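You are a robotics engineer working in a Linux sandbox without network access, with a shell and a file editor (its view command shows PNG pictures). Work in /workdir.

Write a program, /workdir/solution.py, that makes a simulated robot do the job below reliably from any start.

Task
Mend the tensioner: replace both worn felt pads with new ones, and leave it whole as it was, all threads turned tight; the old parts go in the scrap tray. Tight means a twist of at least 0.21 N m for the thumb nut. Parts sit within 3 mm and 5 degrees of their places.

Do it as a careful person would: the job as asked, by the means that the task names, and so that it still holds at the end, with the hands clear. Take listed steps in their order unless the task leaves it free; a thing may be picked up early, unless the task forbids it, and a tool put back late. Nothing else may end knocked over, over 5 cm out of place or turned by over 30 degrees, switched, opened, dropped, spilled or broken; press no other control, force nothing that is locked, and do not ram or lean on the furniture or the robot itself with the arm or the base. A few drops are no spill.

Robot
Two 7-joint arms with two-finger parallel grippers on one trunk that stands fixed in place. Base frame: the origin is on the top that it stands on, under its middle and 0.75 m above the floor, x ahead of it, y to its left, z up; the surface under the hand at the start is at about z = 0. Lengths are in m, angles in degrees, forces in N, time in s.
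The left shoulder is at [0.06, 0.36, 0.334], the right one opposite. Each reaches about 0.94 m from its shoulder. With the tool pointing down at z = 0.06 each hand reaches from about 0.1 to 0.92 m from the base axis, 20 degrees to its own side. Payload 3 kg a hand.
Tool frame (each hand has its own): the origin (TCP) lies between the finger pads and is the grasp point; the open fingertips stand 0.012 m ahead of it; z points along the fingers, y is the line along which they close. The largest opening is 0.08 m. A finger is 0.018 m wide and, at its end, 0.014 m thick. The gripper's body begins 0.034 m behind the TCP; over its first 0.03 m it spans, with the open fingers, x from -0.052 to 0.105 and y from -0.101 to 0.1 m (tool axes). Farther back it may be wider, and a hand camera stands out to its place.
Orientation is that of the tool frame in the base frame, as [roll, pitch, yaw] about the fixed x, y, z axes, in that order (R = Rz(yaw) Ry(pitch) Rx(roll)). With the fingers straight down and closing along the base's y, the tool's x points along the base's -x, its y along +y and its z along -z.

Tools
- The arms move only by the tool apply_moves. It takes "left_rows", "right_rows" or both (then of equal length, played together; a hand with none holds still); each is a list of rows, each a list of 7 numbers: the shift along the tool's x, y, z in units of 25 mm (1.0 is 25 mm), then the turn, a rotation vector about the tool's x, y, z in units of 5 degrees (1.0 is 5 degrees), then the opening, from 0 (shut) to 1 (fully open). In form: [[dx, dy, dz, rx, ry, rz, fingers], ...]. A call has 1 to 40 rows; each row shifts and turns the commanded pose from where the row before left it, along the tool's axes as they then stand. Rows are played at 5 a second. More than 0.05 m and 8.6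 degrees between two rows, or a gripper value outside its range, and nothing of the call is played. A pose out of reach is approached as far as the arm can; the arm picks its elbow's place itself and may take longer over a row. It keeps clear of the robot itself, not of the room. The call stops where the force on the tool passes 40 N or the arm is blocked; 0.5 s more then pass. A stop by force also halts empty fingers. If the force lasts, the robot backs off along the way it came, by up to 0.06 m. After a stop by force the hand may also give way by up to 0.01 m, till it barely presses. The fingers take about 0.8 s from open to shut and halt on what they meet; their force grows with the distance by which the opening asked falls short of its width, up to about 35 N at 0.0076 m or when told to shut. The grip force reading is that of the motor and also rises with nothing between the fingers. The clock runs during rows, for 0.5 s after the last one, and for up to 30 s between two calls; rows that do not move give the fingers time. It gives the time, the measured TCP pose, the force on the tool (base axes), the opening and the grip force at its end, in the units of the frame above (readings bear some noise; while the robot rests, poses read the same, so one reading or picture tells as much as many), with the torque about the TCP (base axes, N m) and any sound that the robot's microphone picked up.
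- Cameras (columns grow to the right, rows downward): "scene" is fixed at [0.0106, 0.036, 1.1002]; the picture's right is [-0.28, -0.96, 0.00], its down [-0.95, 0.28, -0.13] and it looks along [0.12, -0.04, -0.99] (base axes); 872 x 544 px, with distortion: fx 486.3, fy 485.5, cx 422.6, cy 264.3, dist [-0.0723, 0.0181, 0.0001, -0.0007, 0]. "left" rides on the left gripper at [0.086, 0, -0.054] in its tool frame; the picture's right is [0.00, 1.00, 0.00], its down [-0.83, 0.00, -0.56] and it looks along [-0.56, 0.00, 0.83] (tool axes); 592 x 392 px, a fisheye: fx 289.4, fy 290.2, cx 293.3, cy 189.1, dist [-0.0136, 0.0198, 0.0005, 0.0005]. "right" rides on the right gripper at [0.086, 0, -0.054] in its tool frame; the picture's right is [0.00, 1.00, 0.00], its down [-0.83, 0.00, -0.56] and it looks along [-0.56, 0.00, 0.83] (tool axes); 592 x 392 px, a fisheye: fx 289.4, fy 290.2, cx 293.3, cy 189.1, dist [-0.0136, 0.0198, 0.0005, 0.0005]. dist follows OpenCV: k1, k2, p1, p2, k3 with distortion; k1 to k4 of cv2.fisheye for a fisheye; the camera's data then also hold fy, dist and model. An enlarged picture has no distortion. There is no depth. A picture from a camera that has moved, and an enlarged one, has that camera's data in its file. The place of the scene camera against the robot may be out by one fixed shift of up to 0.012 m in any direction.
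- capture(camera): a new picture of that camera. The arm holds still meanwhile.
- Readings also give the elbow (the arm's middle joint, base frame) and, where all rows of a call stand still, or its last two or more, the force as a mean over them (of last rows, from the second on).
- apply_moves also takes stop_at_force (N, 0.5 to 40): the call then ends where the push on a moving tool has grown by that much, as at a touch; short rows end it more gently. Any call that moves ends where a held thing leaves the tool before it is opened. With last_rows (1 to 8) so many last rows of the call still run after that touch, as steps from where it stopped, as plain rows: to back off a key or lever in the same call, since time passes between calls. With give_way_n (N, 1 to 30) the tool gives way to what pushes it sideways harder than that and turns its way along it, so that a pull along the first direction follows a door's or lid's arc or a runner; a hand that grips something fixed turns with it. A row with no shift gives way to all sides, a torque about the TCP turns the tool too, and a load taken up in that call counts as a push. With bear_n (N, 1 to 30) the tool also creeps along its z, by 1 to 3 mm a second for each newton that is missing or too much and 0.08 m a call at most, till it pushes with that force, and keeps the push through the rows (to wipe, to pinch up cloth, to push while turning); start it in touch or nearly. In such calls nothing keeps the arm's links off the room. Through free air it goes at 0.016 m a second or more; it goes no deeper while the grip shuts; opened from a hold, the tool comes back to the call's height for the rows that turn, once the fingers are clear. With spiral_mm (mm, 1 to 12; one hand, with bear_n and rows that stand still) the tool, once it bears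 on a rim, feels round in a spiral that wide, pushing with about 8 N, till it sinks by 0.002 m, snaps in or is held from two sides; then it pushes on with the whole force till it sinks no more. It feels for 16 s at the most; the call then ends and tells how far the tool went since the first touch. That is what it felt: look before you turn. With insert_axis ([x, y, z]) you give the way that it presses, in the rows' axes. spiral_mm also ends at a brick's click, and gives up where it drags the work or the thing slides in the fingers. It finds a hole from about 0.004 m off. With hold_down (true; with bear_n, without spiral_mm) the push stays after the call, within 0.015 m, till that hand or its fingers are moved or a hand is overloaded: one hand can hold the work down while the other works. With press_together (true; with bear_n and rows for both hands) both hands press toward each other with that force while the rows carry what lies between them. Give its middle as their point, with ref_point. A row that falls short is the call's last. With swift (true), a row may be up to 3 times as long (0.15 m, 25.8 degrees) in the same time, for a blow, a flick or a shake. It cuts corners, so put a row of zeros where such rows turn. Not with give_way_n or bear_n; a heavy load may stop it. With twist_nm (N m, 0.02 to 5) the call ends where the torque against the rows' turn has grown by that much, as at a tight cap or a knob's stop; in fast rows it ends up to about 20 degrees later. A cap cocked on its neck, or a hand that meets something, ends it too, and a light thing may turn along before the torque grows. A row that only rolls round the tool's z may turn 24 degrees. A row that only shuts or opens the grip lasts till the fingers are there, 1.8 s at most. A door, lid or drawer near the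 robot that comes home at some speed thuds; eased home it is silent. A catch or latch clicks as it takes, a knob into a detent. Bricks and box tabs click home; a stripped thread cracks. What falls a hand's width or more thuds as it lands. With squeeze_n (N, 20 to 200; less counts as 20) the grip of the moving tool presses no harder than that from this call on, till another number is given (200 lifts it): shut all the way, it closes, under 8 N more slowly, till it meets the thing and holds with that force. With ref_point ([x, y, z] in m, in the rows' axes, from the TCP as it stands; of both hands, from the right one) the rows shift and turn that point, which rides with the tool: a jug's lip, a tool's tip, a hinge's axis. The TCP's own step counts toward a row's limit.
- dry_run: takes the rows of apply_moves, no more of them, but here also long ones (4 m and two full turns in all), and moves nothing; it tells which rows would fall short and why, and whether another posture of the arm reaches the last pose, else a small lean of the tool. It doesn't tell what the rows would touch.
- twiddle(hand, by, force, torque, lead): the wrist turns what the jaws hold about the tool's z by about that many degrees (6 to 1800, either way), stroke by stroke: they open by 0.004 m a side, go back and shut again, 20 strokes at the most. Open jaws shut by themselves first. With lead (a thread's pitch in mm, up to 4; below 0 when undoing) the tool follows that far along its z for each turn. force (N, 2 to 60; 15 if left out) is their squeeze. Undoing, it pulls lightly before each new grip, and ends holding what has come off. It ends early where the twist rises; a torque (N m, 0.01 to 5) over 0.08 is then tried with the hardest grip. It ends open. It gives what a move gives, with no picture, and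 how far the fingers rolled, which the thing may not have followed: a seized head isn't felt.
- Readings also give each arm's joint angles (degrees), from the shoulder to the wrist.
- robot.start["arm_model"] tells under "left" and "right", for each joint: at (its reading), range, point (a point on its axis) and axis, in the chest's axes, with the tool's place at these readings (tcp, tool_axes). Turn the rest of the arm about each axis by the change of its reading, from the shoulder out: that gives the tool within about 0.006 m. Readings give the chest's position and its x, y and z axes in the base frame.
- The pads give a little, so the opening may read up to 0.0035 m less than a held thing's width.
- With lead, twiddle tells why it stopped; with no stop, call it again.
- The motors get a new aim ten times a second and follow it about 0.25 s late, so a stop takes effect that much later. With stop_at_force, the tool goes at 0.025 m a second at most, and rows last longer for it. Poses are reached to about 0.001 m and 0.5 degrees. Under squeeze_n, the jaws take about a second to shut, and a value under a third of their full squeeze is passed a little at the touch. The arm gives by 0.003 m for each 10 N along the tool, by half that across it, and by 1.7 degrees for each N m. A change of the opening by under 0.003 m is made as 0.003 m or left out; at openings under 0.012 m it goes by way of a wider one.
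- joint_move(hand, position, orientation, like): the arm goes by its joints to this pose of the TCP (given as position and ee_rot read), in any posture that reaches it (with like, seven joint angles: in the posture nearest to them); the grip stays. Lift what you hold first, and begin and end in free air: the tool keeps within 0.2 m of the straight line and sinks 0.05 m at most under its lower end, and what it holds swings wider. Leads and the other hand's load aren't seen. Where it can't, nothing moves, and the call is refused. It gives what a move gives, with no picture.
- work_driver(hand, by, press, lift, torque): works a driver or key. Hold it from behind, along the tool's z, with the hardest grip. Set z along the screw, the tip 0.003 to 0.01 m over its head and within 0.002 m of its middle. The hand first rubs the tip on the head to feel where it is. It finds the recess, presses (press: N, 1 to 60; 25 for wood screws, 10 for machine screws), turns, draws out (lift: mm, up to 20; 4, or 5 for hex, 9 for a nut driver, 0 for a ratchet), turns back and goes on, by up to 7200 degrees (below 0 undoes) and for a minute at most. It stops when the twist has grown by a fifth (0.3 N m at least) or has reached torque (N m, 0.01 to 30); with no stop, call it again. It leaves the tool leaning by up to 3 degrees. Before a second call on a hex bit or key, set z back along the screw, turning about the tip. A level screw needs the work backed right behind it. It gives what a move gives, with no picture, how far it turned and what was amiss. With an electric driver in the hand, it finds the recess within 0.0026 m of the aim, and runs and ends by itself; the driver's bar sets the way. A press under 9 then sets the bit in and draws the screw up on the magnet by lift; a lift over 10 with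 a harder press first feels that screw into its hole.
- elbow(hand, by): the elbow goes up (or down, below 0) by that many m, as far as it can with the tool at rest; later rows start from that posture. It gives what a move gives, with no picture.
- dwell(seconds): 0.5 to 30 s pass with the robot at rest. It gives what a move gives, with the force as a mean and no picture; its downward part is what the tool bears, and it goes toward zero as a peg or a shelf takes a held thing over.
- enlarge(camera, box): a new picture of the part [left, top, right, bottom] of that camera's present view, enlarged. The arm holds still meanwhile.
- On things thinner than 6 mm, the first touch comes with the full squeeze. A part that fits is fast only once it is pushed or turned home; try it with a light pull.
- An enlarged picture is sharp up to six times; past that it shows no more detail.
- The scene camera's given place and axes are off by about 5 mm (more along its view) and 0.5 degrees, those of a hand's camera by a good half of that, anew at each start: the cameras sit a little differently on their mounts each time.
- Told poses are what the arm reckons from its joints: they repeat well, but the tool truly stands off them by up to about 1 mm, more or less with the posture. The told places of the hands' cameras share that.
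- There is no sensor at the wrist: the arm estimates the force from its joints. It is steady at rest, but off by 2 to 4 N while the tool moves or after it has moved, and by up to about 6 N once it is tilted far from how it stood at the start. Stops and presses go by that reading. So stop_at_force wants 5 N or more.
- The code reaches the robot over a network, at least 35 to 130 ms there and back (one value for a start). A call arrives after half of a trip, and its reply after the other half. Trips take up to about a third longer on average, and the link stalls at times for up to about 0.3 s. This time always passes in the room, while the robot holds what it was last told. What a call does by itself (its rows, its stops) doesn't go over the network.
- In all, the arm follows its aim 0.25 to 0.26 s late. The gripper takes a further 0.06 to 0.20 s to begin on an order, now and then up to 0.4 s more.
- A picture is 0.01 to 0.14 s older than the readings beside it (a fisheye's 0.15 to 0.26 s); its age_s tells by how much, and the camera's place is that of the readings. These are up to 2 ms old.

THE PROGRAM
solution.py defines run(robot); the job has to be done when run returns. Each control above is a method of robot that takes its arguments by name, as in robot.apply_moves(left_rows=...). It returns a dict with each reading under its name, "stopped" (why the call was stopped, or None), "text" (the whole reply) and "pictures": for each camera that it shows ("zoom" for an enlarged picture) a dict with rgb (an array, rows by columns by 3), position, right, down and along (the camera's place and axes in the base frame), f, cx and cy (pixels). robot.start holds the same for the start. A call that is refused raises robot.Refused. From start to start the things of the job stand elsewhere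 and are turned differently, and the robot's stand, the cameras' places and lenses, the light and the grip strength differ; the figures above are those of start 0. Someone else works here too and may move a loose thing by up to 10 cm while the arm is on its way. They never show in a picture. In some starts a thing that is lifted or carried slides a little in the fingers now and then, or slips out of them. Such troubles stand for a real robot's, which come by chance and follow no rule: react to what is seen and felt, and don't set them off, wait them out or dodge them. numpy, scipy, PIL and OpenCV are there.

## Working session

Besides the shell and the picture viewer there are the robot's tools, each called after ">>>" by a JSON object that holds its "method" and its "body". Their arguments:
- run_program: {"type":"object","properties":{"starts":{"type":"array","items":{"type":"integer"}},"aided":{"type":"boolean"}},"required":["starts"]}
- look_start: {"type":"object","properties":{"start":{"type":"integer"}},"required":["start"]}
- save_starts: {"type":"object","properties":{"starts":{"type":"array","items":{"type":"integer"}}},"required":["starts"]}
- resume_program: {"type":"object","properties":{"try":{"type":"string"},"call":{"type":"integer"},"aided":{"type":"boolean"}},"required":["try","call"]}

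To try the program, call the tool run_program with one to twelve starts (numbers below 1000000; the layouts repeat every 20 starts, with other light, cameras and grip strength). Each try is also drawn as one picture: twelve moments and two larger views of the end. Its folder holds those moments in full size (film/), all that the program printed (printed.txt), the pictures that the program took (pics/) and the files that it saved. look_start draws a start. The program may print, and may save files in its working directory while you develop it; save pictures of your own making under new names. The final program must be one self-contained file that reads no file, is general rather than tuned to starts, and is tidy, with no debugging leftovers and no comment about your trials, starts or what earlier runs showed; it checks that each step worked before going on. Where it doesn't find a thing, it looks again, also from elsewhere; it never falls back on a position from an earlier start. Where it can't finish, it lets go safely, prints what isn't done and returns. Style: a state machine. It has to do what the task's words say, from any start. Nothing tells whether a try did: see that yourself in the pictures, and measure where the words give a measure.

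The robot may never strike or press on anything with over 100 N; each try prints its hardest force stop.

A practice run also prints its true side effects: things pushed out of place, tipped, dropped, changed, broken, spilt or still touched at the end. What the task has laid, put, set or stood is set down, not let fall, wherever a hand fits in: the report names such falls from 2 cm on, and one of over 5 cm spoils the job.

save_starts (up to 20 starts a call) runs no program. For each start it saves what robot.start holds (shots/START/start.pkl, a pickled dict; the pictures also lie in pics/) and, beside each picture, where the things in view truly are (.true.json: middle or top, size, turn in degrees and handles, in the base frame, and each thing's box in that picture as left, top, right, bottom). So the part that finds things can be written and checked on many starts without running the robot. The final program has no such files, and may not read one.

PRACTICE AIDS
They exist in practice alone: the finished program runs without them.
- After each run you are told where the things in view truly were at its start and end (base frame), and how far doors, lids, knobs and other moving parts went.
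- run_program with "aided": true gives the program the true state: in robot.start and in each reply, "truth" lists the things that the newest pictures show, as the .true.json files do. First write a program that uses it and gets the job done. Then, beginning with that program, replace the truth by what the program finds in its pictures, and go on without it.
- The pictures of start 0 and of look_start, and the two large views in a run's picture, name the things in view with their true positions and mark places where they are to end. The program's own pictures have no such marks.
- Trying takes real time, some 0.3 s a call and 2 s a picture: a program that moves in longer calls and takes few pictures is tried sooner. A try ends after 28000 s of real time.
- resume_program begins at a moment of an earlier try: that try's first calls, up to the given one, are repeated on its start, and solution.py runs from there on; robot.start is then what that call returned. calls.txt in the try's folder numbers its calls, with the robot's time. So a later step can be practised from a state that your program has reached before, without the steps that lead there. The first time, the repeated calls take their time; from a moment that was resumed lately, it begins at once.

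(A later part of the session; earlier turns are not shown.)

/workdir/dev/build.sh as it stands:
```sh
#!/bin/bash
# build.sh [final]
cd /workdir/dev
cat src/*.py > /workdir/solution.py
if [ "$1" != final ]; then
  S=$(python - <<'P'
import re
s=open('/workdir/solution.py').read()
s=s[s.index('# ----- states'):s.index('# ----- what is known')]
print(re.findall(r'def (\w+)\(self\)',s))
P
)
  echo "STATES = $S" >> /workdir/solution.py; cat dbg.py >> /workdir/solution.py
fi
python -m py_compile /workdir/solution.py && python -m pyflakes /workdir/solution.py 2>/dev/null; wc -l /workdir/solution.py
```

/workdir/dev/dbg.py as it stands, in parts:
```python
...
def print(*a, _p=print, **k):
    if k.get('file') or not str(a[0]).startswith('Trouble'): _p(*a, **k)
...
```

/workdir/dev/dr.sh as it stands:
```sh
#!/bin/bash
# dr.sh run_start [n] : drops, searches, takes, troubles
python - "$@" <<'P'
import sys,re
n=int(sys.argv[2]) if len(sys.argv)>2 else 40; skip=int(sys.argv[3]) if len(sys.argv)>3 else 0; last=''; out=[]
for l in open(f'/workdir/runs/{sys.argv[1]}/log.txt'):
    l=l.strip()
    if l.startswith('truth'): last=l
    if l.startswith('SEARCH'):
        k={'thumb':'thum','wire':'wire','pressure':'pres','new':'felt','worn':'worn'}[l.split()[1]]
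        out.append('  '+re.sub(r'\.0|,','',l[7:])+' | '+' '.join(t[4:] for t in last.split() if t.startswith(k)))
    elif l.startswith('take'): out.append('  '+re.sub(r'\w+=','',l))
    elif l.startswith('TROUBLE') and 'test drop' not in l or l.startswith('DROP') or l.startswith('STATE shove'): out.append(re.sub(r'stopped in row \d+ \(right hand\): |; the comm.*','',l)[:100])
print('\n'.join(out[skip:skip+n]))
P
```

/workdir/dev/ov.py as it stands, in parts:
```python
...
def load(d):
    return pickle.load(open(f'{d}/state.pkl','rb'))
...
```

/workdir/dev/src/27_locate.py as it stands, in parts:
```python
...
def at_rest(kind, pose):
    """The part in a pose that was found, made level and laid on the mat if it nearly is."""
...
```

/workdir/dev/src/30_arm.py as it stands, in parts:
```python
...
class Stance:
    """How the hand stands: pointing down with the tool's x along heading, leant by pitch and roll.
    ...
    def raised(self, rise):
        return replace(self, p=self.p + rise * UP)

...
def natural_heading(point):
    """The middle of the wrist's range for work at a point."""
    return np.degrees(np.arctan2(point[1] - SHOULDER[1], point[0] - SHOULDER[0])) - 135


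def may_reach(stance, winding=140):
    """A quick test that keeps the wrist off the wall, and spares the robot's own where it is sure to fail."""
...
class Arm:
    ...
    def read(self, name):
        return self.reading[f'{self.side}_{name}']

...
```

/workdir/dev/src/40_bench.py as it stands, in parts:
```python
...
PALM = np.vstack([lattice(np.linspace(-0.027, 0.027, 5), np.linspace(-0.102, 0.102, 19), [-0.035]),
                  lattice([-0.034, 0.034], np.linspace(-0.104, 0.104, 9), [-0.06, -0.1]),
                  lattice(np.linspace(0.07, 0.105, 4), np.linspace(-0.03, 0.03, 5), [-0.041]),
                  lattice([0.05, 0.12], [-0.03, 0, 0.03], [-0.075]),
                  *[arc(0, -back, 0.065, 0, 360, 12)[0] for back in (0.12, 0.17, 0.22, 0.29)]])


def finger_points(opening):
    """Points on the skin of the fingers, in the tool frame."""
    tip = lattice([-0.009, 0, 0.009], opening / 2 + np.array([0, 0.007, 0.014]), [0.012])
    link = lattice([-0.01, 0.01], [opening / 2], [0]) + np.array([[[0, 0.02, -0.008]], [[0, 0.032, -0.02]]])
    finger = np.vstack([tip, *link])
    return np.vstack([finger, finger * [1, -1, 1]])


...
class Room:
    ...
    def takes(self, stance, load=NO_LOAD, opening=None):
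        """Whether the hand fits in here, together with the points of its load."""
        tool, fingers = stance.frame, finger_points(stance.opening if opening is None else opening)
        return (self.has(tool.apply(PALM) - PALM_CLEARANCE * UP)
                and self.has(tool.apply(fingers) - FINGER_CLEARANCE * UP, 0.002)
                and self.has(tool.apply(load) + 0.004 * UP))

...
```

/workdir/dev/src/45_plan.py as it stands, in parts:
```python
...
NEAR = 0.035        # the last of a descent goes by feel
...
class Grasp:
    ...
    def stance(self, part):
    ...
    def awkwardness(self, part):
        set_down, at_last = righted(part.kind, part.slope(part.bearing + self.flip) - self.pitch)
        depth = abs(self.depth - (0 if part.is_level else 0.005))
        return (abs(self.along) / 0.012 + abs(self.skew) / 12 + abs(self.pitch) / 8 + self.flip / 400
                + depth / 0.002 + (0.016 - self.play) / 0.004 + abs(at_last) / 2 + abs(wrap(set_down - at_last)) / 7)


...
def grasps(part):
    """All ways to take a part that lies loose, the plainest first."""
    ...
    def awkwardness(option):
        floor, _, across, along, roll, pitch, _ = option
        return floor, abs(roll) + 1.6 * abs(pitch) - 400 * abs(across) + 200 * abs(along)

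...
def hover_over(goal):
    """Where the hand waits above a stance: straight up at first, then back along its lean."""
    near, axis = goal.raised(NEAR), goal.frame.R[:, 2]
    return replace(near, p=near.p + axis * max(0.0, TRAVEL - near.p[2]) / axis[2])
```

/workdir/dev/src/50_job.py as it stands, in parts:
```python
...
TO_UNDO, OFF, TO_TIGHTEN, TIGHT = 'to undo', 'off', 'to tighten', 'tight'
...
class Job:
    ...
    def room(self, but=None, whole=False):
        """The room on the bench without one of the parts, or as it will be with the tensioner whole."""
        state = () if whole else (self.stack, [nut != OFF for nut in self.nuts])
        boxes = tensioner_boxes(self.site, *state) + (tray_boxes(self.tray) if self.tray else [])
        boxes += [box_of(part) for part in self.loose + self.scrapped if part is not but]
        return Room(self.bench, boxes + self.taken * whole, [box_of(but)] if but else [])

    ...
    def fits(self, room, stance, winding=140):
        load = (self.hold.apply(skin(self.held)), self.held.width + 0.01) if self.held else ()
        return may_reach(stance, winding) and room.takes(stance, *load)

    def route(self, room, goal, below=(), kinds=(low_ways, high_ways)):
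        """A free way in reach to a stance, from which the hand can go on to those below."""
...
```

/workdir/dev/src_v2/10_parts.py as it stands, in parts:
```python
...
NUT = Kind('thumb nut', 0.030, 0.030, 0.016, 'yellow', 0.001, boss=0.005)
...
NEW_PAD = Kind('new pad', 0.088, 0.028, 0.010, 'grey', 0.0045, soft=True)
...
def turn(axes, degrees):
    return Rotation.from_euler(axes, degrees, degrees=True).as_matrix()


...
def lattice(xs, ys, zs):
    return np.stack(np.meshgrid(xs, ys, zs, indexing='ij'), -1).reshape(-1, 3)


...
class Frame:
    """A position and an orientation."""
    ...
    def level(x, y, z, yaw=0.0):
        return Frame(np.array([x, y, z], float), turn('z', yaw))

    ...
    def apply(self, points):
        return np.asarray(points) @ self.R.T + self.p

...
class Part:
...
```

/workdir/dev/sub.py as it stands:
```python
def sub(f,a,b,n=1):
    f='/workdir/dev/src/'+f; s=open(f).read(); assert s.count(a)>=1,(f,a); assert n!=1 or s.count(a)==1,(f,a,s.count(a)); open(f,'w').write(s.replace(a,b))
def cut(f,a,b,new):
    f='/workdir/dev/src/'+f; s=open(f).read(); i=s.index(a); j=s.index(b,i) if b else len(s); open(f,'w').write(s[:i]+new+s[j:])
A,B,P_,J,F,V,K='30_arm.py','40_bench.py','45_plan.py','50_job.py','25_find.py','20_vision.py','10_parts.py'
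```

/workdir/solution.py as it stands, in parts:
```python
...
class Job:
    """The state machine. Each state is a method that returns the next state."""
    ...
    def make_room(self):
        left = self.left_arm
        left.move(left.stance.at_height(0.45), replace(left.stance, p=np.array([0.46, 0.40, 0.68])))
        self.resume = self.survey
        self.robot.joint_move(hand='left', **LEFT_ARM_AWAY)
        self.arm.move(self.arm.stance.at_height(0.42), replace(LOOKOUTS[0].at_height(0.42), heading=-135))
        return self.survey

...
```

>>> {"method": "run_program", "body": {"starts": [420,423,425,426], "aided": true}}

```text
start 420: the program ran to its end; ended at 627 s after 429 calls; force stops 0; side effects: none; picture: runs/029_start420/film.png
truly, at the start (base frame, m): felt pad middle [0.059, 0.227, 0.005], turned -160.0 degrees; felt pad middle [0.285, 0.264, 0.005], turned -146.0 degrees; wire guard middle [0.287, 0.08, 0.06], turned -90.0 degrees; thumb nut middle [0.287, 0.112, 0.072], turned -90.0 degrees; thumb nut middle [0.287, 0.048, 0.072], turned -90.0 degrees; worn felt pad middle [0.287, 0.08, 0.033], turned -90.0 degrees; worn felt pad middle [0.287, 0.08, 0.043], turned -90.0 degrees; scrap tray top [0.307, -0.21, 0.004], turned -90.0 degrees; leaflet middle [0.542, 0.116, 0.133], turned -90.0 degrees; stock carton middle [0.647, -0.44, 0.05], turned -87.0 degrees
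truly, at the end (base frame, m): felt pad middle [0.059, 0.227, 0.005], turned -160.0 degrees; felt pad middle [0.285, 0.264, 0.005], turned -146.0 degrees; wire guard middle [0.287, 0.08, 0.06], turned -90.0 degrees; thumb nut middle [0.287, 0.112, 0.072], turned -92.0 degrees; thumb nut middle [0.225, 0.1, 0.015], turned -90.0 degrees; worn felt pad middle [0.287, 0.08, 0.033], turned -90.0 degrees; worn felt pad middle [0.287, 0.08, 0.043], turned -90.0 degrees; scrap tray top [0.307, -0.21, 0.004], turned -90.0 degrees; leaflet middle [0.542, 0.116, 0.133], turned -90.0 degrees; scrap tray middle [0.307, -0.21, 0.014], turned -90.0 degrees
Not finished. On the studs: worn pad, worn pad, pressure plate, wire guard; thumb nuts: off and to undo; worn pads in the tray: 0 of 2.

start 423: the program ran to its end; ended at 602 s after 459 calls; force stops 0; side effects: none; picture: runs/029_start423/film.png
truly, at the start (base frame, m): felt pad middle [0.119, 0.167, 0.005], turned -85.0 degrees; felt pad middle [0.403, 0.154, 0.005], turned -73.0 degrees; pressure plate middle [0.287, -0.02, 0.052], turned -90.0 degrees; wire guard middle [0.287, -0.02, 0.06], turned -90.0 degrees; thumb nut middle [0.287, 0.012, 0.072], turned -90.0 degrees; thumb nut middle [0.287, -0.052, 0.072], turned -90.0 degrees; worn felt pad middle [0.287, -0.02, 0.033], turned -90.0 degrees; worn felt pad middle [0.287, -0.02, 0.043], turned -90.0 degrees; scrap tray top [0.307, -0.31, 0.004], turned -90.0 degrees; leaflet middle [0.589, -0.108, 0.133], turned -80.0 degrees; scrap tray middle [0.307, -0.31, 0.014], turned -90.0 degrees; stock carton middle [0.647, -0.54, 0.05], turned -87.0 degrees
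truly, at the end (base frame, m): felt pad middle [0.119, 0.167, 0.005], turned -85.0 degrees; felt pad middle [0.403, 0.154, 0.005], turned -73.0 degrees; pressure plate middle [0.287, -0.02, 0.052], turned -90.0 degrees; wire guard middle [0.287, -0.02, 0.06], turned -90.0 degrees; thumb nut middle [0.287, 0.012, 0.072], turned -93.0 degrees; thumb nut middle [0.228, 0.011, 0.008], turned -150.0 degrees; worn felt pad middle [0.287, -0.02, 0.033], turned -90.0 degrees; worn felt pad middle [0.287, -0.02, 0.043], turned -90.0 degrees; scrap tray top [0.307, -0.31, 0.004], turned -90.0 degrees; leaflet middle [0.589, -0.108, 0.133], turned -80.0 degrees; scrap tray middle [0.307, -0.31, 0.014], turned -90.0 degrees
Not finished. On the studs: worn pad, worn pad, pressure plate, wire guard; thumb nuts: off and to undo; worn pads in the tray: 0 of 2.

start 425: the program ran to its end; ended at 758 s after 579 calls; force stops 1, the hardest at 40 N; side effects: none; picture: runs/029_start425/film.png
truly, at the start (base frame, m): felt pad middle [0.12, 0.102, 0.005], turned 104.0 degrees; felt pad middle [0.292, 0.202, 0.005], turned 26.0 degrees; pressure plate middle [0.287, 0.03, 0.052], turned -90.0 degrees; wire guard middle [0.287, 0.03, 0.06], turned -90.0 degrees; thumb nut middle [0.287, 0.062, 0.072], turned -90.0 degrees; thumb nut middle [0.287, -0.002, 0.072], turned -90.0 degrees; worn felt pad middle [0.287, 0.03, 0.033], turned -90.0 degrees; worn felt pad middle [0.287, 0.03, 0.043], turned -90.0 degrees; scrap tray top [0.307, -0.26, 0.004], turned -90.0 degrees; leaflet middle [0.537, -0.101, 0.133], turned -103.0 degrees; scrap tray middle [0.307, -0.26, 0.014], turned -90.0 degrees; stock carton middle [0.647, -0.49, 0.05], turned -87.0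 degrees
truly, at the end (base frame, m): 
Not finished. On the studs: worn pad, worn pad, pressure plate, wire guard; thumb nuts: off and to undo; worn pads in the tray: 0 of 2.

start 426: the program ran to its end; ended at 861 s after 597 calls; force stops 0; side effects: wt nut1 on the floor; picture: runs/029_start426/film.png
truly, at the start (base frame, m): felt pad middle [0.383, 0.369, 0.005], turned -66.0 degrees; felt pad middle [0.163, 0.22, 0.005], turned 10.0 degrees; pressure plate middle [0.287, 0.18, 0.052], turned -90.0 degrees; wire guard middle [0.287, 0.18, 0.06], turned -90.0 degrees; thumb nut middle [0.287, 0.212, 0.072], turned -90.0 degrees; thumb nut middle [0.287, 0.148, 0.072], turned -90.0 degrees; worn felt pad middle [0.287, 0.18, 0.033], turned -90.0 degrees; worn felt pad middle [0.287, 0.18, 0.043], turned -90.0 degrees; scrap tray top [0.307, -0.11, 0.004], turned -90.0 degrees; leaflet middle [0.56, 0.287, 0.133], turned -91.0 degrees; scrap tray middle [0.307, -0.11, 0.014], turned -90.0 degrees
truly, at the end (base frame, m): felt pad middle [0.383, 0.369, 0.005], turned -66.0 degrees; felt pad middle [0.16, 0.22, 0.005], turned 16.0 degrees; pressure plate middle [0.287, 0.18, 0.052], turned -90.0 degrees; wire guard middle [0.288, 0.179, 0.06], turned -90.0 degrees; thumb nut middle [0.187, 0.043, 0.015], turned 76.0 degrees; thumb nut middle [-3.414, -0.047, -0.735], turned 0.0 degrees; worn felt pad middle [0.287, 0.18, 0.033], turned -90.0 degrees; worn felt pad middle [0.287, 0.18, 0.043], turned -90.0 degrees; scrap tray top [0.307, -0.11, 0.004], turned -90.0 degrees; scrap tray middle [0.307, -0.11, 0.014], turned -90.0 degrees
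Not finished. On the studs: worn pad, worn pad, pressure plate, wire guard; thumb nuts: off and off; worn pads in the tray: 0 of 2.
```

```bash
cd /workdir; for s in 420 423 425 426; do echo == $s; dev/dr.sh 029_start$s 26 | cut -c1-150; done
```

```text
== 420
  take thumb nut tilt 0 Grasp(0, 0, 0, 0, 0, 0.016)
DROP thumb nut 83 far 39 side -28
  thumb nut [93 97 101 105 109] sure 0.54 [227 53 16] tilt 91 bearing -180 | [287,112,72]/-90.0/0 [228,53,15]/91.0/90
  take thumb nut tilt 91 Grasp(0, -12, -25, 0, -0.002, 0.016)
  thumb nut [128 132 136 140 144] sure 0.69 [242 -55 8] tilt 3 bearing -92 | [287,112,72]/-90.0/0 [242,-55,8]/-154.0/0
  take thumb nut tilt 0 Grasp(0, 0, 0, 0, 0, 0.016)
DROP thumb nut 161 far 54 side 20
  thumb nut [171 175 179 183 187] sure 0.52 [226 100 17] tilt 92 bearing -2 | [287,112,72]/-90.0/0 [225,100,15]/-90.0/90
  take thumb nut tilt 92 Grasp(0, 0, 0, 180, 0.005, 0.016)
TROUBLE fetch 192 the fingers met something over the thumb nut
  thumb nut [200 204 208 212 216] sure 0.54 [226 100 15] tilt 91 bearing -0 | [287,112,72]/-90.0/0 [225,100,15]/-90.0/90
  take thumb nut tilt 91 Grasp(0, 0, 0, 180, 0.005, 0.016)
TROUBLE fetch 222 the fingers met something over the thumb nut
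  thumb nut [230 234 238 242 246] sure 0.52 [226 100 16] tilt 90 bearing -1 | [287,112,72]/-90.0/0 [225,100,15]/-90.0/90
  take thumb nut tilt 90 Grasp(0, 0, 0, 180, 0.005, 0.016)
TROUBLE fetch 251 the fingers met something over the thumb nut
  thumb nut [259 263 267 271 275] sure 0.55 [225 100 16] tilt 93 bearing 1 | [287,112,72]/-90.0/0 [225,100,15]/-90.0/90
  take thumb nut tilt 93 Grasp(0, 0, 0, 180, 0.005, 0.016)
TROUBLE fetch 280 the fingers met something over the thumb nut
  thumb nut [288 292 296 300 304] sure 0.55 [226 100 16] tilt 90 bearing -1 | [287,112,72]/-91.0/0 [225,100,15]/-90.0/90
  take thumb nut tilt 90 Grasp(0, 0, 0, 180, 0.005, 0.016)
TROUBLE fetch 310 the fingers met something over the thumb nut
  thumb nut [318 322 326 330 334] sure 0.54 [226 100 16] tilt 92 bearing 1 | [287,112,72]/-91.0/0 [225,100,15]/-90.0/90
  take thumb nut tilt 92 Grasp(0, 0, 0, 180, 0.005, 0.016)
TROUBLE fetch 339 the fingers met something over the thumb nut
  thumb nut [347 351 355 359 363] sure 0.56 [226 100 17] tilt 91 bearing -0 | [287,112,72]/-91.0/0 [225,100,15]/-90.0/90
== 423
  take thumb nut tilt 0 Grasp(0, 0, 0, 0, 0, 0.016)
  thumb nut [92 96 100 104 108] sure 0.55 [211 -13 8] tilt 9 bearing -140 | [287,12,72]/-90.0/0 [211,-14,8]/113.0/0
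  take thumb nut tilt 0 Grasp(0, 0, 0, 255, 0, 0.016)
DROP thumb nut 127 far 60 side 30
  thumb nut [137 141 145 149 153] sure 0.55 [228 12 8] tilt 5 bearing 108 | [287,12,72]/-90.0/0 [228,11,8]/-150.0/0
  take thumb nut tilt 0 Grasp(0, 0, 0, 270, 0, 0.016)
TROUBLE fetch 165 the fingers met something over the thumb nut
  thumb nut [173 177 181 185 189] sure 0.53 [227 11 8] tilt 3 bearing 82 | [287,12,72]/-90.0/0 [228,11,8]/-150.0/0
  take thumb nut tilt 0 Grasp(0, 0, 0, 270, 0, 0.016)
TROUBLE fetch 200 the fingers met something over the thumb nut
  thumb nut [208 212 216 220 224] sure 0.53 [227 12 8] tilt 5 bearing -19 | [287,12,72]/-91.0/0 [228,11,8]/-150.0/0
  take thumb nut tilt 0 Grasp(0, 0, 0, 270, 0, 0.016)
TROUBLE fetch 236 the fingers met something over the thumb nut
  thumb nut [244 248 252 256 260] sure 0.54 [228 12 8] tilt 1 bearing -52 | [287,12,72]/-91.0/0 [228,11,8]/-150.0/0
  take thumb nut tilt 0 Grasp(0, 0, 0, 270, 0, 0.016)
TROUBLE fetch 272 the fingers met something over the thumb nut
  thumb nut [280 284 288 292 296] sure 0.55 [227 12 8] tilt 3 bearing 20 | [287,12,72]/-91.0/0 [228,11,8]/-150.0/0
  take thumb nut tilt 0 Grasp(0, 0, 0, 270, 0, 0.016)
TROUBLE fetch 310 the fingers met something over the thumb nut
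  thumb nut [318 322 326 330 334] sure 0.53 [228 11 9] tilt 6 bearing 114 | [287,12,72]/-92.0/0 [228,11,8]/-150.0/0
  take thumb nut tilt 0 Grasp(0, 0, 0, 270, 0, 0.016)
TROUBLE fetch 348 the fingers met something over the thumb nut
  thumb nut [356 360 364 368 372] sure 0.55 [227 11 8] tilt 4 bearing 122 | [287,12,72]/-92.0/0 [228,11,8]/-150.0/0
  take thumb nut tilt 0 Grasp(0, 0, 0, 270, 0, 0.016)
TROUBLE fetch 385 the fingers met something over the thumb nut
  thumb nut [393 397 401 405 409] sure 0.51 [227 11 8] tilt 4 bearing -43 | [287,12,72]/-92.0/0 [228,11,8]/-150.0/0
== 425
  take thumb nut tilt 0 Grasp(0, 0, 0, 0, 0, 0.016)
DROP thumb nut 84 far 52 side -20
  thumb nut [94 98 102 106 110] sure 0.51 [232 11 15] tilt 93 bearing 178 | [287,62,72]/-90.0/0 [233,11,15]/90.0/90
  take thumb nut tilt 93 Grasp(0, 0, 0, 0, 0.005, 0.016)
  thumb nut [131 135 139 143 147] sure 0.48 [191 -50 16] tilt 95 bearing -1 | [287,62,72]/-90.0/0 [196,-50,15]/88.0/90
  take thumb nut tilt 95 Grasp(0, 12, 40, 180, 0.005, 0.016)
TROUBLE fetch 152 the fingers met something over the thumb nut
  thumb nut [160 164 168 172 176] sure 0.51 [195 -50 15] tilt 85 bearing -180 | [287,62,72]/-90.0/0 [196,-50,15]/88.0/90
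  take thumb nut tilt 85 Grasp(0, 0, 0, 0, 0.005, 0.016)
  thumb nut [225 229 233 237 241] sure 0.51 [200 -50 16] tilt 86 bearing -180 | [287,62,72]/-90.0/0 [201,-50,15]/90.0/90
  take thumb nut tilt 86 Grasp(0, 12, -19, 0, 0.005, 0.016)
  thumb nut [261 265 269 273 277] sure 0.55 [173 -28 8] tilt 7 bearing -73 | [287,62,72]/-90.0/0 [173,-27,8]/-151.0/0
  take thumb nut tilt 0 Grasp(0, 0, 0, 60, 0, 0.016)
DROP thumb nut 295 far 18 side 38
  thumb nut [305 309 313 317 321] sure 0.61 [212 81 9] tilt 7 bearing -134 | [287,62,72]/-90.0/0 [212,81,8]/-146.0/0
  take thumb nut tilt 0 Grasp(0, 0, 0, 255, 0, 0.016)
DROP thumb nut 338 far 26 side -31
  thumb nut [348 352 356 360 364] sure 0.58 [148 -2 9] tilt 175 bearing 120 | [287,62,72]/-90.0/0 [149,-1,8]/-144.0/180
  thumb nut [368 372 376 380 384] sure 0.50 [149 -1 8] tilt 177 bearing 88 | [287,62,72]/-90.0/0 [149,-1,8]/-144.0/180
  take thumb nut tilt 180 Grasp(0, 0, 0, 135, -0.002, 0.016)
  thumb nut [403 407 411 415 419] sure 0.50 [195 -46 8] tilt 176 bearing 124 | [287,62,72]/-90.0/0 [149,-1,114]/-144.0/180
  take thumb nut tilt 180 Grasp(0, 0, 0, 75, -0.002, 0.016)
  thumb nut [438 442 446 450 454] sure 0.53 [194 -46 8] tilt 174 bearing 86 | [287,62,72]/-90.0/0 [195,-46,114]/171.0/180
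  take thumb nut tilt 180 Grasp(0, 0, 0, 75, -0.002, 0.016)
  thumb nut [473 477 481 485 489] sure 0.52 [195 -47 8] tilt 176 bearing 65 | [287,62,72]/-90.0/0 [195,-46,8]/-160.0/180
  take thumb nut tilt 180 Grasp(0, 0, 0, 75, -0.002, 0.016)
== 426
  take thumb nut tilt 0 Grasp(0, 0, 0, 0, 0, 0.016)
DROP thumb nut 85 far 53 side 43
  thumb nut [95 99 103 107 111] sure 0.68 [195 232 13] tilt 4 bearing -10 | [287,212,72]/-90.0/0 [195,231,18]/27.0/180
  take thumb nut tilt 0 Grasp(0, 0, 0, 270, -0.002, 0.016)
  thumb nut [142 146 150 154 158] sure 0.56 [222 57 8] tilt 176 bearing -170 | [287,212,72]/-90.0/0 [221,57,8]/72.0/180
  take thumb nut tilt 180 Grasp(0, 0, -25, 120, -0.002, 0.016)
  thumb nut [181 185 189 193 197] sure 0.55 [181 45 15] tilt 93 bearing -17 | [287,212,72]/-90.0/0 [186,44,15]/74.0/90
  take thumb nut tilt 93 Grasp(0, 12, -25, 0, 0.005, 0.016)
  thumb nut [217 221 225 229 233] sure 0.55 [244 47 8] tilt 178 bearing 96 | [287,212,72]/-90.0/0 [244,47,8]/-97.0/180
  take thumb nut tilt 180 Grasp(0, 0, -25, 90, -0.002, 0.016)
  thumb nut [253 257 261 265 269] sure 0.53 [187 41 15] tilt 91 bearing 166 | [287,212,72]/-90.0/0 [186,40,15]/-103.0/90
  take thumb nut tilt 91 Grasp(0, 0, 0, 0, 0.005, 0.016)
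  thumb nut [288 292 296 300 304] sure 0.54 [229 60 15] tilt 94 bearing -134 | [287,212,72]/-90.0/0 [228,60,15]/-43.0/90
  take thumb nut tilt 94 Grasp(0, 0, -25, 0, 0.005, 0.016)
  thumb nut [324 328 332 336 340] sure 0.59 [245 50 8] tilt 5 bearing -73 | [287,212,72]/-90.0/0 [245,49,8]/-58.0/0
  take thumb nut tilt 0 Grasp(0, 0, 0, 0, 0, 0.016)
DROP thumb nut 358 far 16 side 25
  thumb nut [368 372 376 380 384] sure 0.26 [290 168 80] tilt 142 bearing 177 | [287,212,72]/-90.0/0 [-3414,-47,-735]/0.0/90
  thumb nut [388 392 396 400 404] sure 0.25 [289 161 75] tilt 41 bearing -2 | [287,212,72]/-90.0/0 [-3414,-47,-735]/0.0/90
TROUBLE search 404 the thumb nut is not near where it was
  take thumb nut tilt 0 Grasp(0, 0, 0, 0, 0, 0.016)
DROP thumb nut 471 far 41 side 28
  thumb nut [481 485 489 493 497] sure 0.64 [212 203 12] tilt 161 bearing 114 | [211,202,13]/16.0/159 [-3414,-47,-735]/0.0/90
STATE shove call 497 t715 held None ['worn', 'worn', 'pressure', 'wire'] ['off', 'off'] [-1, -1] loo
  thumb nut [501 505 509 513 517] sure 0.60 [212 205 10] tilt 24 bearing -59 | [211,202,13]/16.0/159 [-3414,-47,-735]/0.0/90
  thumb nut [527 531 535 539 543] sure 0.53 [212 204 8] tilt 177 bearing 78 | [212,203,8]/18.0/180 [-3414,-47,-735]/0.0/90
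```

```bash
cd /workdir; for a in 420:192 420:222 423:165 423:200 425:152; do s=${a%:*}; n=${a#*:}; grep -E "^   ($((n-1))|$n) t" runs/029_start$s/log.txt | cut -c1-170; done; echo; awk '/SEARCH.*403, 407/{f=1} f{print} /take/&&f{exit}' runs/029_start425/log.txt | cut -c1-170 | head -30; grep -h "limit at" runs/029_start425/log.txt | cut -c1-200
```

```text
   191 t310.8 {'right_rows': 12, 'stop_at_force': 8} [228.4, 99.8, 34.5] [-180.0, 0.2, 178.4] F [-1.1, -2.1, 1.9] Mz -0.08 op 0.046 0.1  the force on the tool changed by 
   192 t311.9 {'right_rows': 6, 'stop_at_force': 8} [228.4, 99.7, 34.5] [180.0, 0.2, 178.5] F [-1.4, 0.2, 1.6] Mz 0.02 op 0.046 0.1  the force on the tool changed by as m
   221 t350.4 {'right_rows': 12, 'stop_at_force': 8} [228.0, 100.2, 34.4] [179.8, 0.5, 179.4] F [-1.2, -0.3, 0.8] Mz -0.04 op 0.046 0.2  the force on the tool changed by 
   222 t351.5 {'right_rows': 6, 'stop_at_force': 8} [228.4, 100.5, 34.7] [179.7, 0.2, 179.9] F [-0.1, 1.0, 1.4] Mz -0.01 op 0.046 0.1  the force on the tool changed by as
   164 t256.5 {'right_rows': 12, 'stop_at_force': 8} [226.3, 11.1, 34.5] [180.0, 0.2, -179.9] F [-1.2, 0.7, -1.2] Mz 0.01 op 0.046 0.1  the force on the tool changed by a
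   165 t257.7 {'right_rows': 6, 'stop_at_force': 8} [226.2, 10.9, 34.4] [-180.0, 0.4, 179.9] F [-1.0, 0.5, -2.5] Mz -0.08 op 0.046 0.0  the force on the tool changed by a
   199 t298.2 {'right_rows': 12, 'stop_at_force': 8} [226.6, 11.0, 34.4] [179.8, 0.2, 179.7] F [-0.9, 0.2, 1.1] Mz 0.01 op 0.046 0.2  the force on the tool changed by as 
   200 t299.2 {'right_rows': 6, 'stop_at_force': 8} [226.1, 10.8, 34.4] [179.8, 0.2, 179.7] F [-0.4, 0.8, -1.0] Mz 0.06 op 0.046 0.0  the force on the tool changed by as 
   151 t247.1 {'right_rows': 12, 'stop_at_force': 8} [193.0, -50.0, 52.7] [179.9, -39.7, -169.0] F [-1.7, -0.2, 3.8] Mz -0.28 op 0.0502 0.1  the force on the tool changed
   152 t248.1 {'right_rows': 11, 'stop_at_force': 8} [192.6, -50.5, 51.9] [179.7, -39.2, -169.0] F [-0.9, 1.1, 2.5] Mz 0.03 op 0.0502 0.0  the force on the tool passed it

  SEARCH thumb nut [403, 407, 411, 415, 419] sure 0.50 [195.0, -46.0, 8.0] tilt 176 bearing 124
STATE decide call 419 t537 held None ['worn', 'worn', 'pressure', 'wire'] ['off', 'to undo'] [-1, 13] loose [('thumb nut', [195.0, -46.0]), ('new pad', [118.0, 102.0]), (
STATE fetch call 419 t537 held None ['worn', 'worn', 'pressure', 'wire'] ['off', 'to undo'] [-1, 13] loose [('thumb nut', [195.0, -46.0]), ('new pad', [118.0, 102.0]), ('
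   421 t550.3 {'right_rows': 31} [194.7, -45.8, 119.4] [-179.9, 0.0, 165.0] F [-0.5, 0.6, -0.3] Mz -0.31 op 0.0455 0.0  
  take thumb nut tilt 180 Grasp(along=0, skew=0, pitch=0, flip=75, depth=-0.002, play=0.016)
   152 t248.1 {'right_rows': 11, 'stop_at_force': 8} [192.6, -50.5, 51.9] [179.7, -39.2, -169.0] F [-0.9, 1.1, 2.5] Mz 0.03 op 0.0502 0.0  the force on the tool passed its limit at 40 N (the reading 
```

```bash
cd /workdir; ls runs/029_start426/film | head -20; python - <<'E'
import cv2,glob,numpy as np
fs=sorted(glob.glob('/workdir/runs/029_start426/film/*.png')); ims=[cv2.imread(f) for f in fs]; print([i.shape for i in ims])
h,w=ims[0].shape[:2]; sel=[cv2.resize(i,(w,h)) for i in ims[2:8]]
cv2.imwrite('/tmp/a.png',cv2.resize(np.vstack([np.hstack(sel[:3]),np.hstack(sel[3:])]),None,fx=1500/(3*w),fy=1500/(3*w),interpolation=cv2.INTER_AREA))
E
```

```text
00_0s.png
01_35s.png
02_75s.png
03_101s.png
04_144s.png
05_204s.png
06_291s.png
07_403s.png
08_559s.png
09_658s.png
10_770s.png
11_861s.png
[(400, 640, 3), (400, 640, 3), (400, 640, 3), (400, 640, 3), (400, 640, 3), (400, 640, 3), (400, 640, 3), (400, 640, 3), (400, 640, 3), (400, 640, 3), (400, 640, 3), (400, 640, 3)]
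```

View /tmp/a.png

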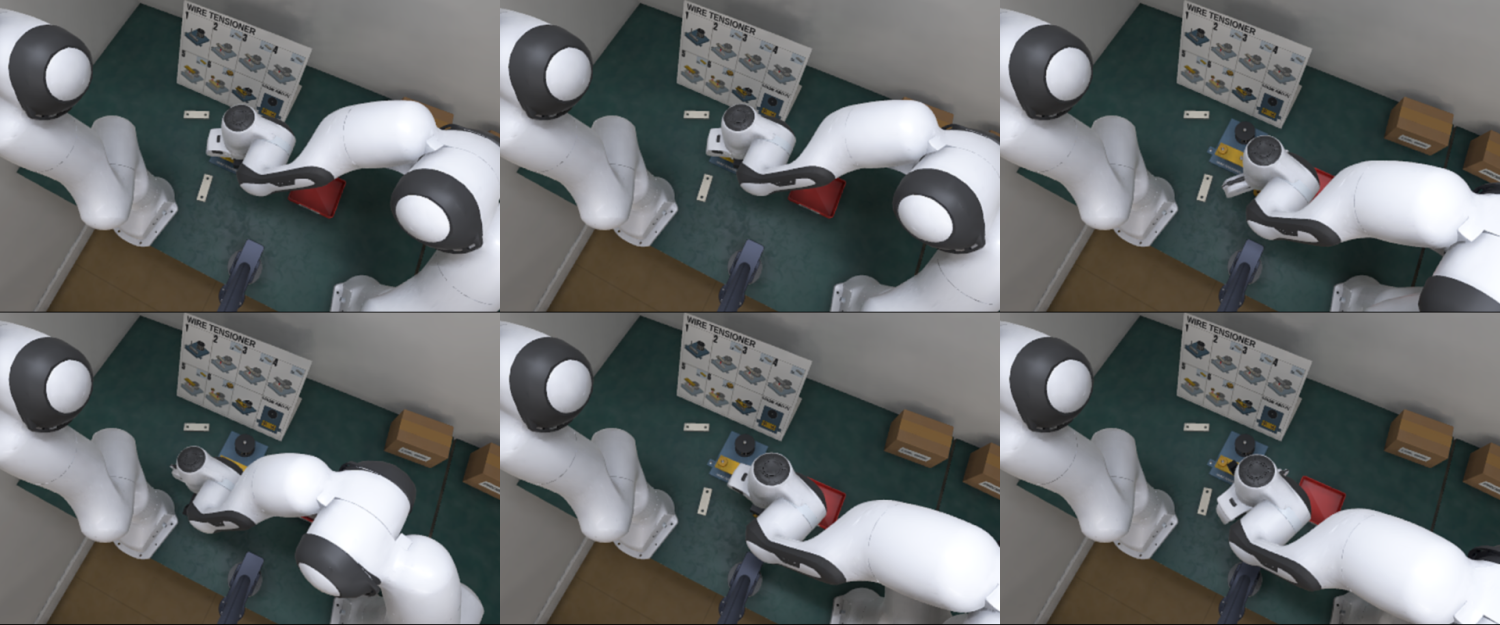

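```bash
cd /workdir; dev/build.sh final; cat >> solution.py <<'E'
def run(robot):
    import pickle
    job = Job(robot); job.make_room(); out = []
    for y, z in (([0, 0, -1], [0, 1, 0]), ([1, 0, 0], [0, 1, 0]), ([-1, 0, 0], [0, 1, 0])):
        p = np.array([0.30, 0.05, 0.55]); v = p + [0, -.05, 0] - [0.01, 0.036, 1.1]; v /= np.linalg.norm(v)
        Q = Rotation.align_vectors([v], [[0, 0, -1]])[0].as_matrix()
        R = Q @ np.array([np.cross(y, z), y, z], float).T
        try: r = robot.joint_move(hand='right', position=p.tolist(), orientation=Rotation.from_matrix(R).as_euler('xyz', degrees=True).tolist())
        except robot.Refused as e: print(e); continue
        pic = robot.capture(camera='scene')['pictures']['scene']
        l = np.array([pic['right'], pic['down'], pic['along']]) @ (p + [0, -.06, 0] - pic['position']); u, w = l[:2] / l[2] * pic['f'] + [pic['cx'], pic['cy']]
        zoom = robot.enlarge(camera='scene', box=[int(u - 120), max(0, int(w - 110)), int(u + 120), max(0, int(w - 110)) + 220])['pictures']['zoom']
        out.append((r['right_position'], r['right_ee_rot'], zoom))
    pickle.dump(out, open('hand.pkl', 'wb'))
E
```

```text
1881 /workdir/solution.py
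```

>>> {"method": "run_program", "body": {"starts": [420], "aided": true}}

```text
start 420: the program ran to its end; ended at 21 s after 12 calls; force stops 0; side effects: none; picture: runs/030_start420/film.png
truly, at the start (base frame, m): felt pad middle [0.059, 0.227, 0.005], turned -160.0 degrees; felt pad middle [0.285, 0.264, 0.005], turned -146.0 degrees; wire guard middle [0.287, 0.08, 0.06], turned -90.0 degrees; thumb nut middle [0.287, 0.112, 0.072], turned -90.0 degrees; thumb nut middle [0.287, 0.048, 0.072], turned -90.0 degrees; worn felt pad middle [0.287, 0.08, 0.033], turned -90.0 degrees; worn felt pad middle [0.287, 0.08, 0.043], turned -90.0 degrees; scrap tray top [0.307, -0.21, 0.004], turned -90.0 degrees; leaflet middle [0.542, 0.116, 0.133], turned -90.0 degrees; stock carton middle [0.647, -0.44, 0.05], turned -87.0 degrees
truly, at the end (base frame, m): felt pad middle [0.059, 0.227, 0.005], turned -160.0 degrees; felt pad middle [0.285, 0.264, 0.005], turned -146.0 degrees; wire guard middle [0.287, 0.08, 0.06], turned -90.0 degrees; thumb nut middle [0.287, 0.112, 0.072], turned -90.0 degrees; thumb nut middle [0.287, 0.048, 0.072], turned -90.0 degrees; worn felt pad middle [0.287, 0.08, 0.033], turned -90.0 degrees; worn felt pad middle [0.287, 0.08, 0.043], turned -90.0 degrees; scrap tray top [0.307, -0.21, 0.004], turned -90.0 degrees
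```

```bash
cd /workdir; cat > dev/t_hand.py <<'E'
exec(open('/workdir/dev/ov.py').read().split("if __name__")[0]); import pickle
ims=[]
for p,e,z in pickle.load(open('/workdir/runs/030_start420/hand.pkl','rb')):
    tool=Frame(np.array(p),turn('xyz',e)); im=z['rgb'][:,:,::-1].copy(); A=np.array([z['right'],z['down'],z['along']])
    pr=lambda P:(lambda l:l[:,:2]/l[:,2:]*z['f']+[z['cx'],z['cy']])((tool.apply(P)-z['position'])@A.T)
    for q in pr(PALM): cv2.circle(im,tuple(q.round().astype(int).tolist()),2,(0,0,255),-1)
    for q in pr(finger_points(.08)): cv2.circle(im,tuple(q.round().astype(int).tolist()),2,(255,0,0),-1)
    for q in pr(lattice([-.052],[0],np.arange(-.034,-.13,-.01))): cv2.circle(im,tuple(q.round().astype(int).tolist()),2,(0,255,0),-1)
    ims.append(im); print(im.shape)
cv2.imwrite('/tmp/a.png',np.hstack(ims))
E
python dev/t_hand.py
```

```text
(545, 872, 3)
(545, 872, 3)
(545, 872, 3)
```

```bash
cd /workdir; python -c "
import cv2,numpy as np
im=cv2.imread('/tmp/a.png'); cv2.imwrite('/tmp/a.png',np.hstack([im[:,872*k+170:872*k+720] for k in range(3)]))"
```

```text
(no output)
```

View /tmp/a.png

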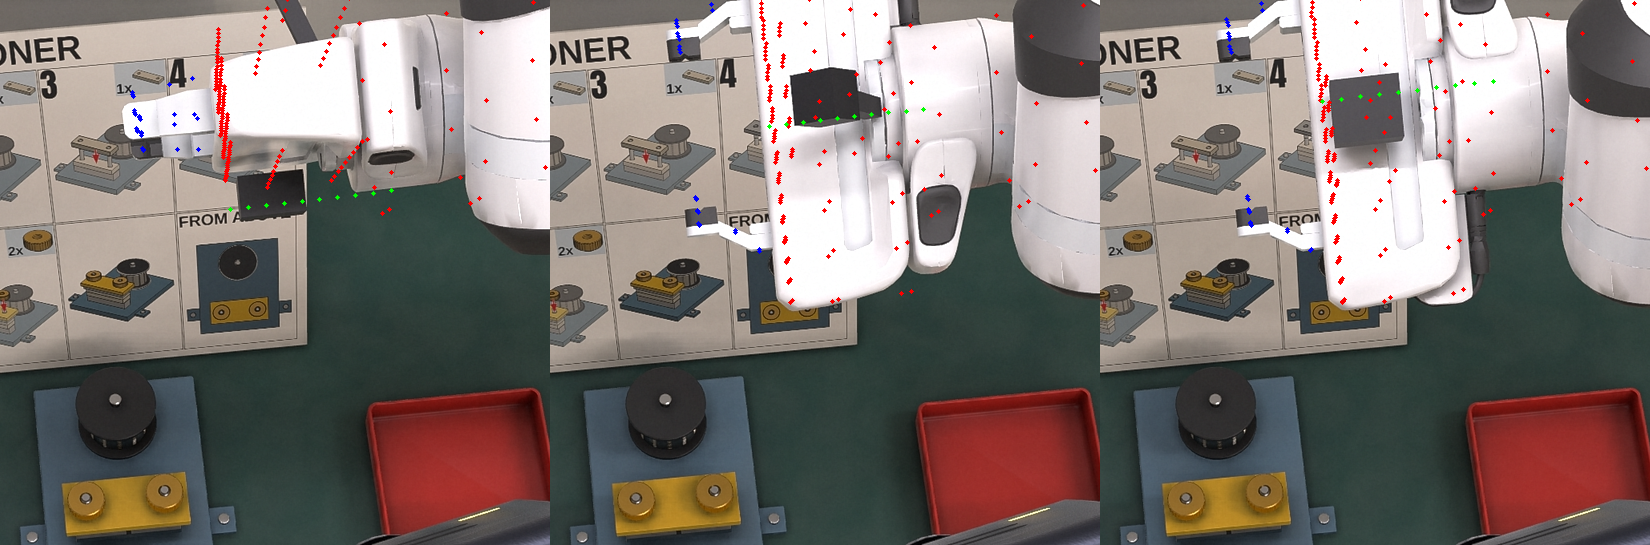

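```bash
cd /workdir/dev/src; python - <<'E'
exec(open('../sub.py').read())
sub(B,"""                  lattice([0.05, 0.12], [-0.03, 0, 0.03], [-0.075]),
""","""                  lattice([0.05, 0.12], [-0.03, 0, 0.03], [-0.075]),
                  lattice([-0.04, -0.052], [-0.02, 0, 0.02], [-0.044, -0.062, -0.082]),
""")
E
cd /workdir; cat > dev/t_g.py <<'E'
exec(open('/workdir/dev/ov.py').read().split("if __name__")[0]); exec(open('/workdir/dev/src/50_job.py').read())
from collections import Counter
class R:
    start={f'{s}_{k}':v for s in('left','right') for k,v in dict(position=[.3,0,.3],ee_rot=[180,0,-90],opening=.03).items()}
d='/workdir/runs/029_start425'; S=load(d); j=Job(R); j.bench.heights=S['heights']; j.site=Frame.level(.287,.03,.064,-90); j.tray=Frame.level(.307,-.26,.028,-90); j.nuts=[OFF,TO_UNDO]
s=[s for s in S['searches'] if s['ns'][0]==403][0]; part=at_rest(NUT,Frame(s['p'],s['R'])); print(part.middle,part.tilt)
j.loose=[part,Part(NEW_PAD,Frame.level(.12,.102,.01,104))]; room=j.room(but=part)
for g in grasps(part)[:2000:40]:
    st=g.stance(part); print(g.pitch,g.flip,g.depth,'%.1f'%g.awkwardness(part),st.p[2].round(4),may_reach(st),room.takes(st),end=' | ')
E
python dev/t_g.py
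```

```text
[ 0.19535303 -0.04572356  0.00570142] 180.0
-25 0 0 50.3 0.0149 False False | -25 120 0.002 51.6 0.0129 True False | -25 60 0 52.4 0.0149 False False | -25 300 -0.004 53.0 0.0189 True False | -25 330 0.005 53.6 0.0099 True False | -25 120 -0.004 54.6 0.0189 True True | 0 0 0 90.0 0.0122 False False | 0 105 0.002 91.3 0.0102 True False | 0 255 0.002 91.6 0.0102 True False | 0 30 0 92.1 0.0122 False False | 10 60 0.002 92.4 0.0116 True False | 19 75 0 92.6 0.0145 True False | 10 195 -0.002 92.7 0.0156 True False | -19 210 0 92.9 0.0145 True False | 19 285 0 93.1 0.0145 True False | 0 330 0.005 93.3 0.0072 True False | -10 90 0 93.5 0.0136 True False | -10 150 0 93.6 0.0136 True False | 30 0 0 93.8 0.0151 False False | 10 255 0 93.9 0.0136 True False | 19 255 0.002 94.0 0.0125 True False | 30 150 0 94.1 0.0151 True False | 30 225 0 94.3 0.0151 True False | -19 30 0 94.5 0.0145 False False | 0 30 0.005 94.6 0.0072 False False | -10 180 -0.002 94.7 0.0156 True True | 30 30 0.002 94.8 0.0131 False False | 0 180 0.005 95.0 0.0072 True False | 19 75 0.005 95.1 0.0095 True False | -19 330 -0.004 95.2 0.0185 True False | -19 0 0.002 95.4 0.0125 False False | -19 60 0.002 95.5 0.0125 False False | 10 180 -0.004 95.7 0.0176 True False | 10 240 -0.004 95.8 0.0176 True False | 10 300 -0.004 96.0 0.0176 True True | 10 165 0.005 96.2 0.0086 True False | 19 0 -0.004 96.4 0.0185 False True | -19 75 -0.004 96.6 0.0185 True False | -19 180 -0.004 96.8 0.0185 True True | 30 105 -0.002 97.0 0.0171 True False | -19 135 0.005 97.2 0.0095 True False | 40 30 0.002 97.5 0.0132 False False | 30 30 -0.004 97.8 0.0191 False False | 40 345 -0.002 98.3 0.0172 False True | 40 135 0 98.8 0.0152 True False | 40 300 -0.004 99.2 0.0192 False True | 40 330 0.005 99.8 0.0102 False False | 40 120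 -0.004 100.7 0.0192 True False | 
```

```bash
cd /workdir; grep -E "^   41[5-8] t" runs/029_start425/log.txt | cut -c1-120; python - <<'E'
s=open('/workdir/dev/t_g.py').read(); s=s[:s.index('for g in grasps')]
s+='''
j.arm.stance=Stance(np.array([.222,-.033,.15]),natural_heading(part.middle)+120); j.arm.hitch=lambda p:None
for g in grasps(part):
    if g.pitch!=-25: break
    st=g.stance(part)
    if j.fits(room,st): print(g.flip,g.depth,g.play,st.heading,room.takes(st,opening=.03),j.fits(room,hover_over(st)),bool(j.route(room,hover_over(st),(st.raised(NEAR),st),[low_ways])),end=' | ')
'''
open('/workdir/dev/t_g.py','w').write(s)
E
python dev/t_g.py
```

```text
   417 t536.6 {'right_rows': 8} [213.2, -21.8, 150.0] [179.6, 0.1, 52.1] F [0.2, -0.7, -0.6] Mz 0.01 op 0.0799 0.0  
   418 t537.3 {'right_rows': 1} [213.4, -22.0, 150.1] [179.6, 0.0, 51.8] F [0.2, -0.7, -0.6] Mz 0.0 op 0.0799 0.1  
[ 0.19535303 -0.04572356  0.00570142] 180.0
120 -0.002 0.016 -150.0 True False False | 120 -0.004 0.016 -150.0 True False False | 120 -0.002 0.008 -150.0 True False False | 120 -0.004 0.008 -150.0 True False False | 
```

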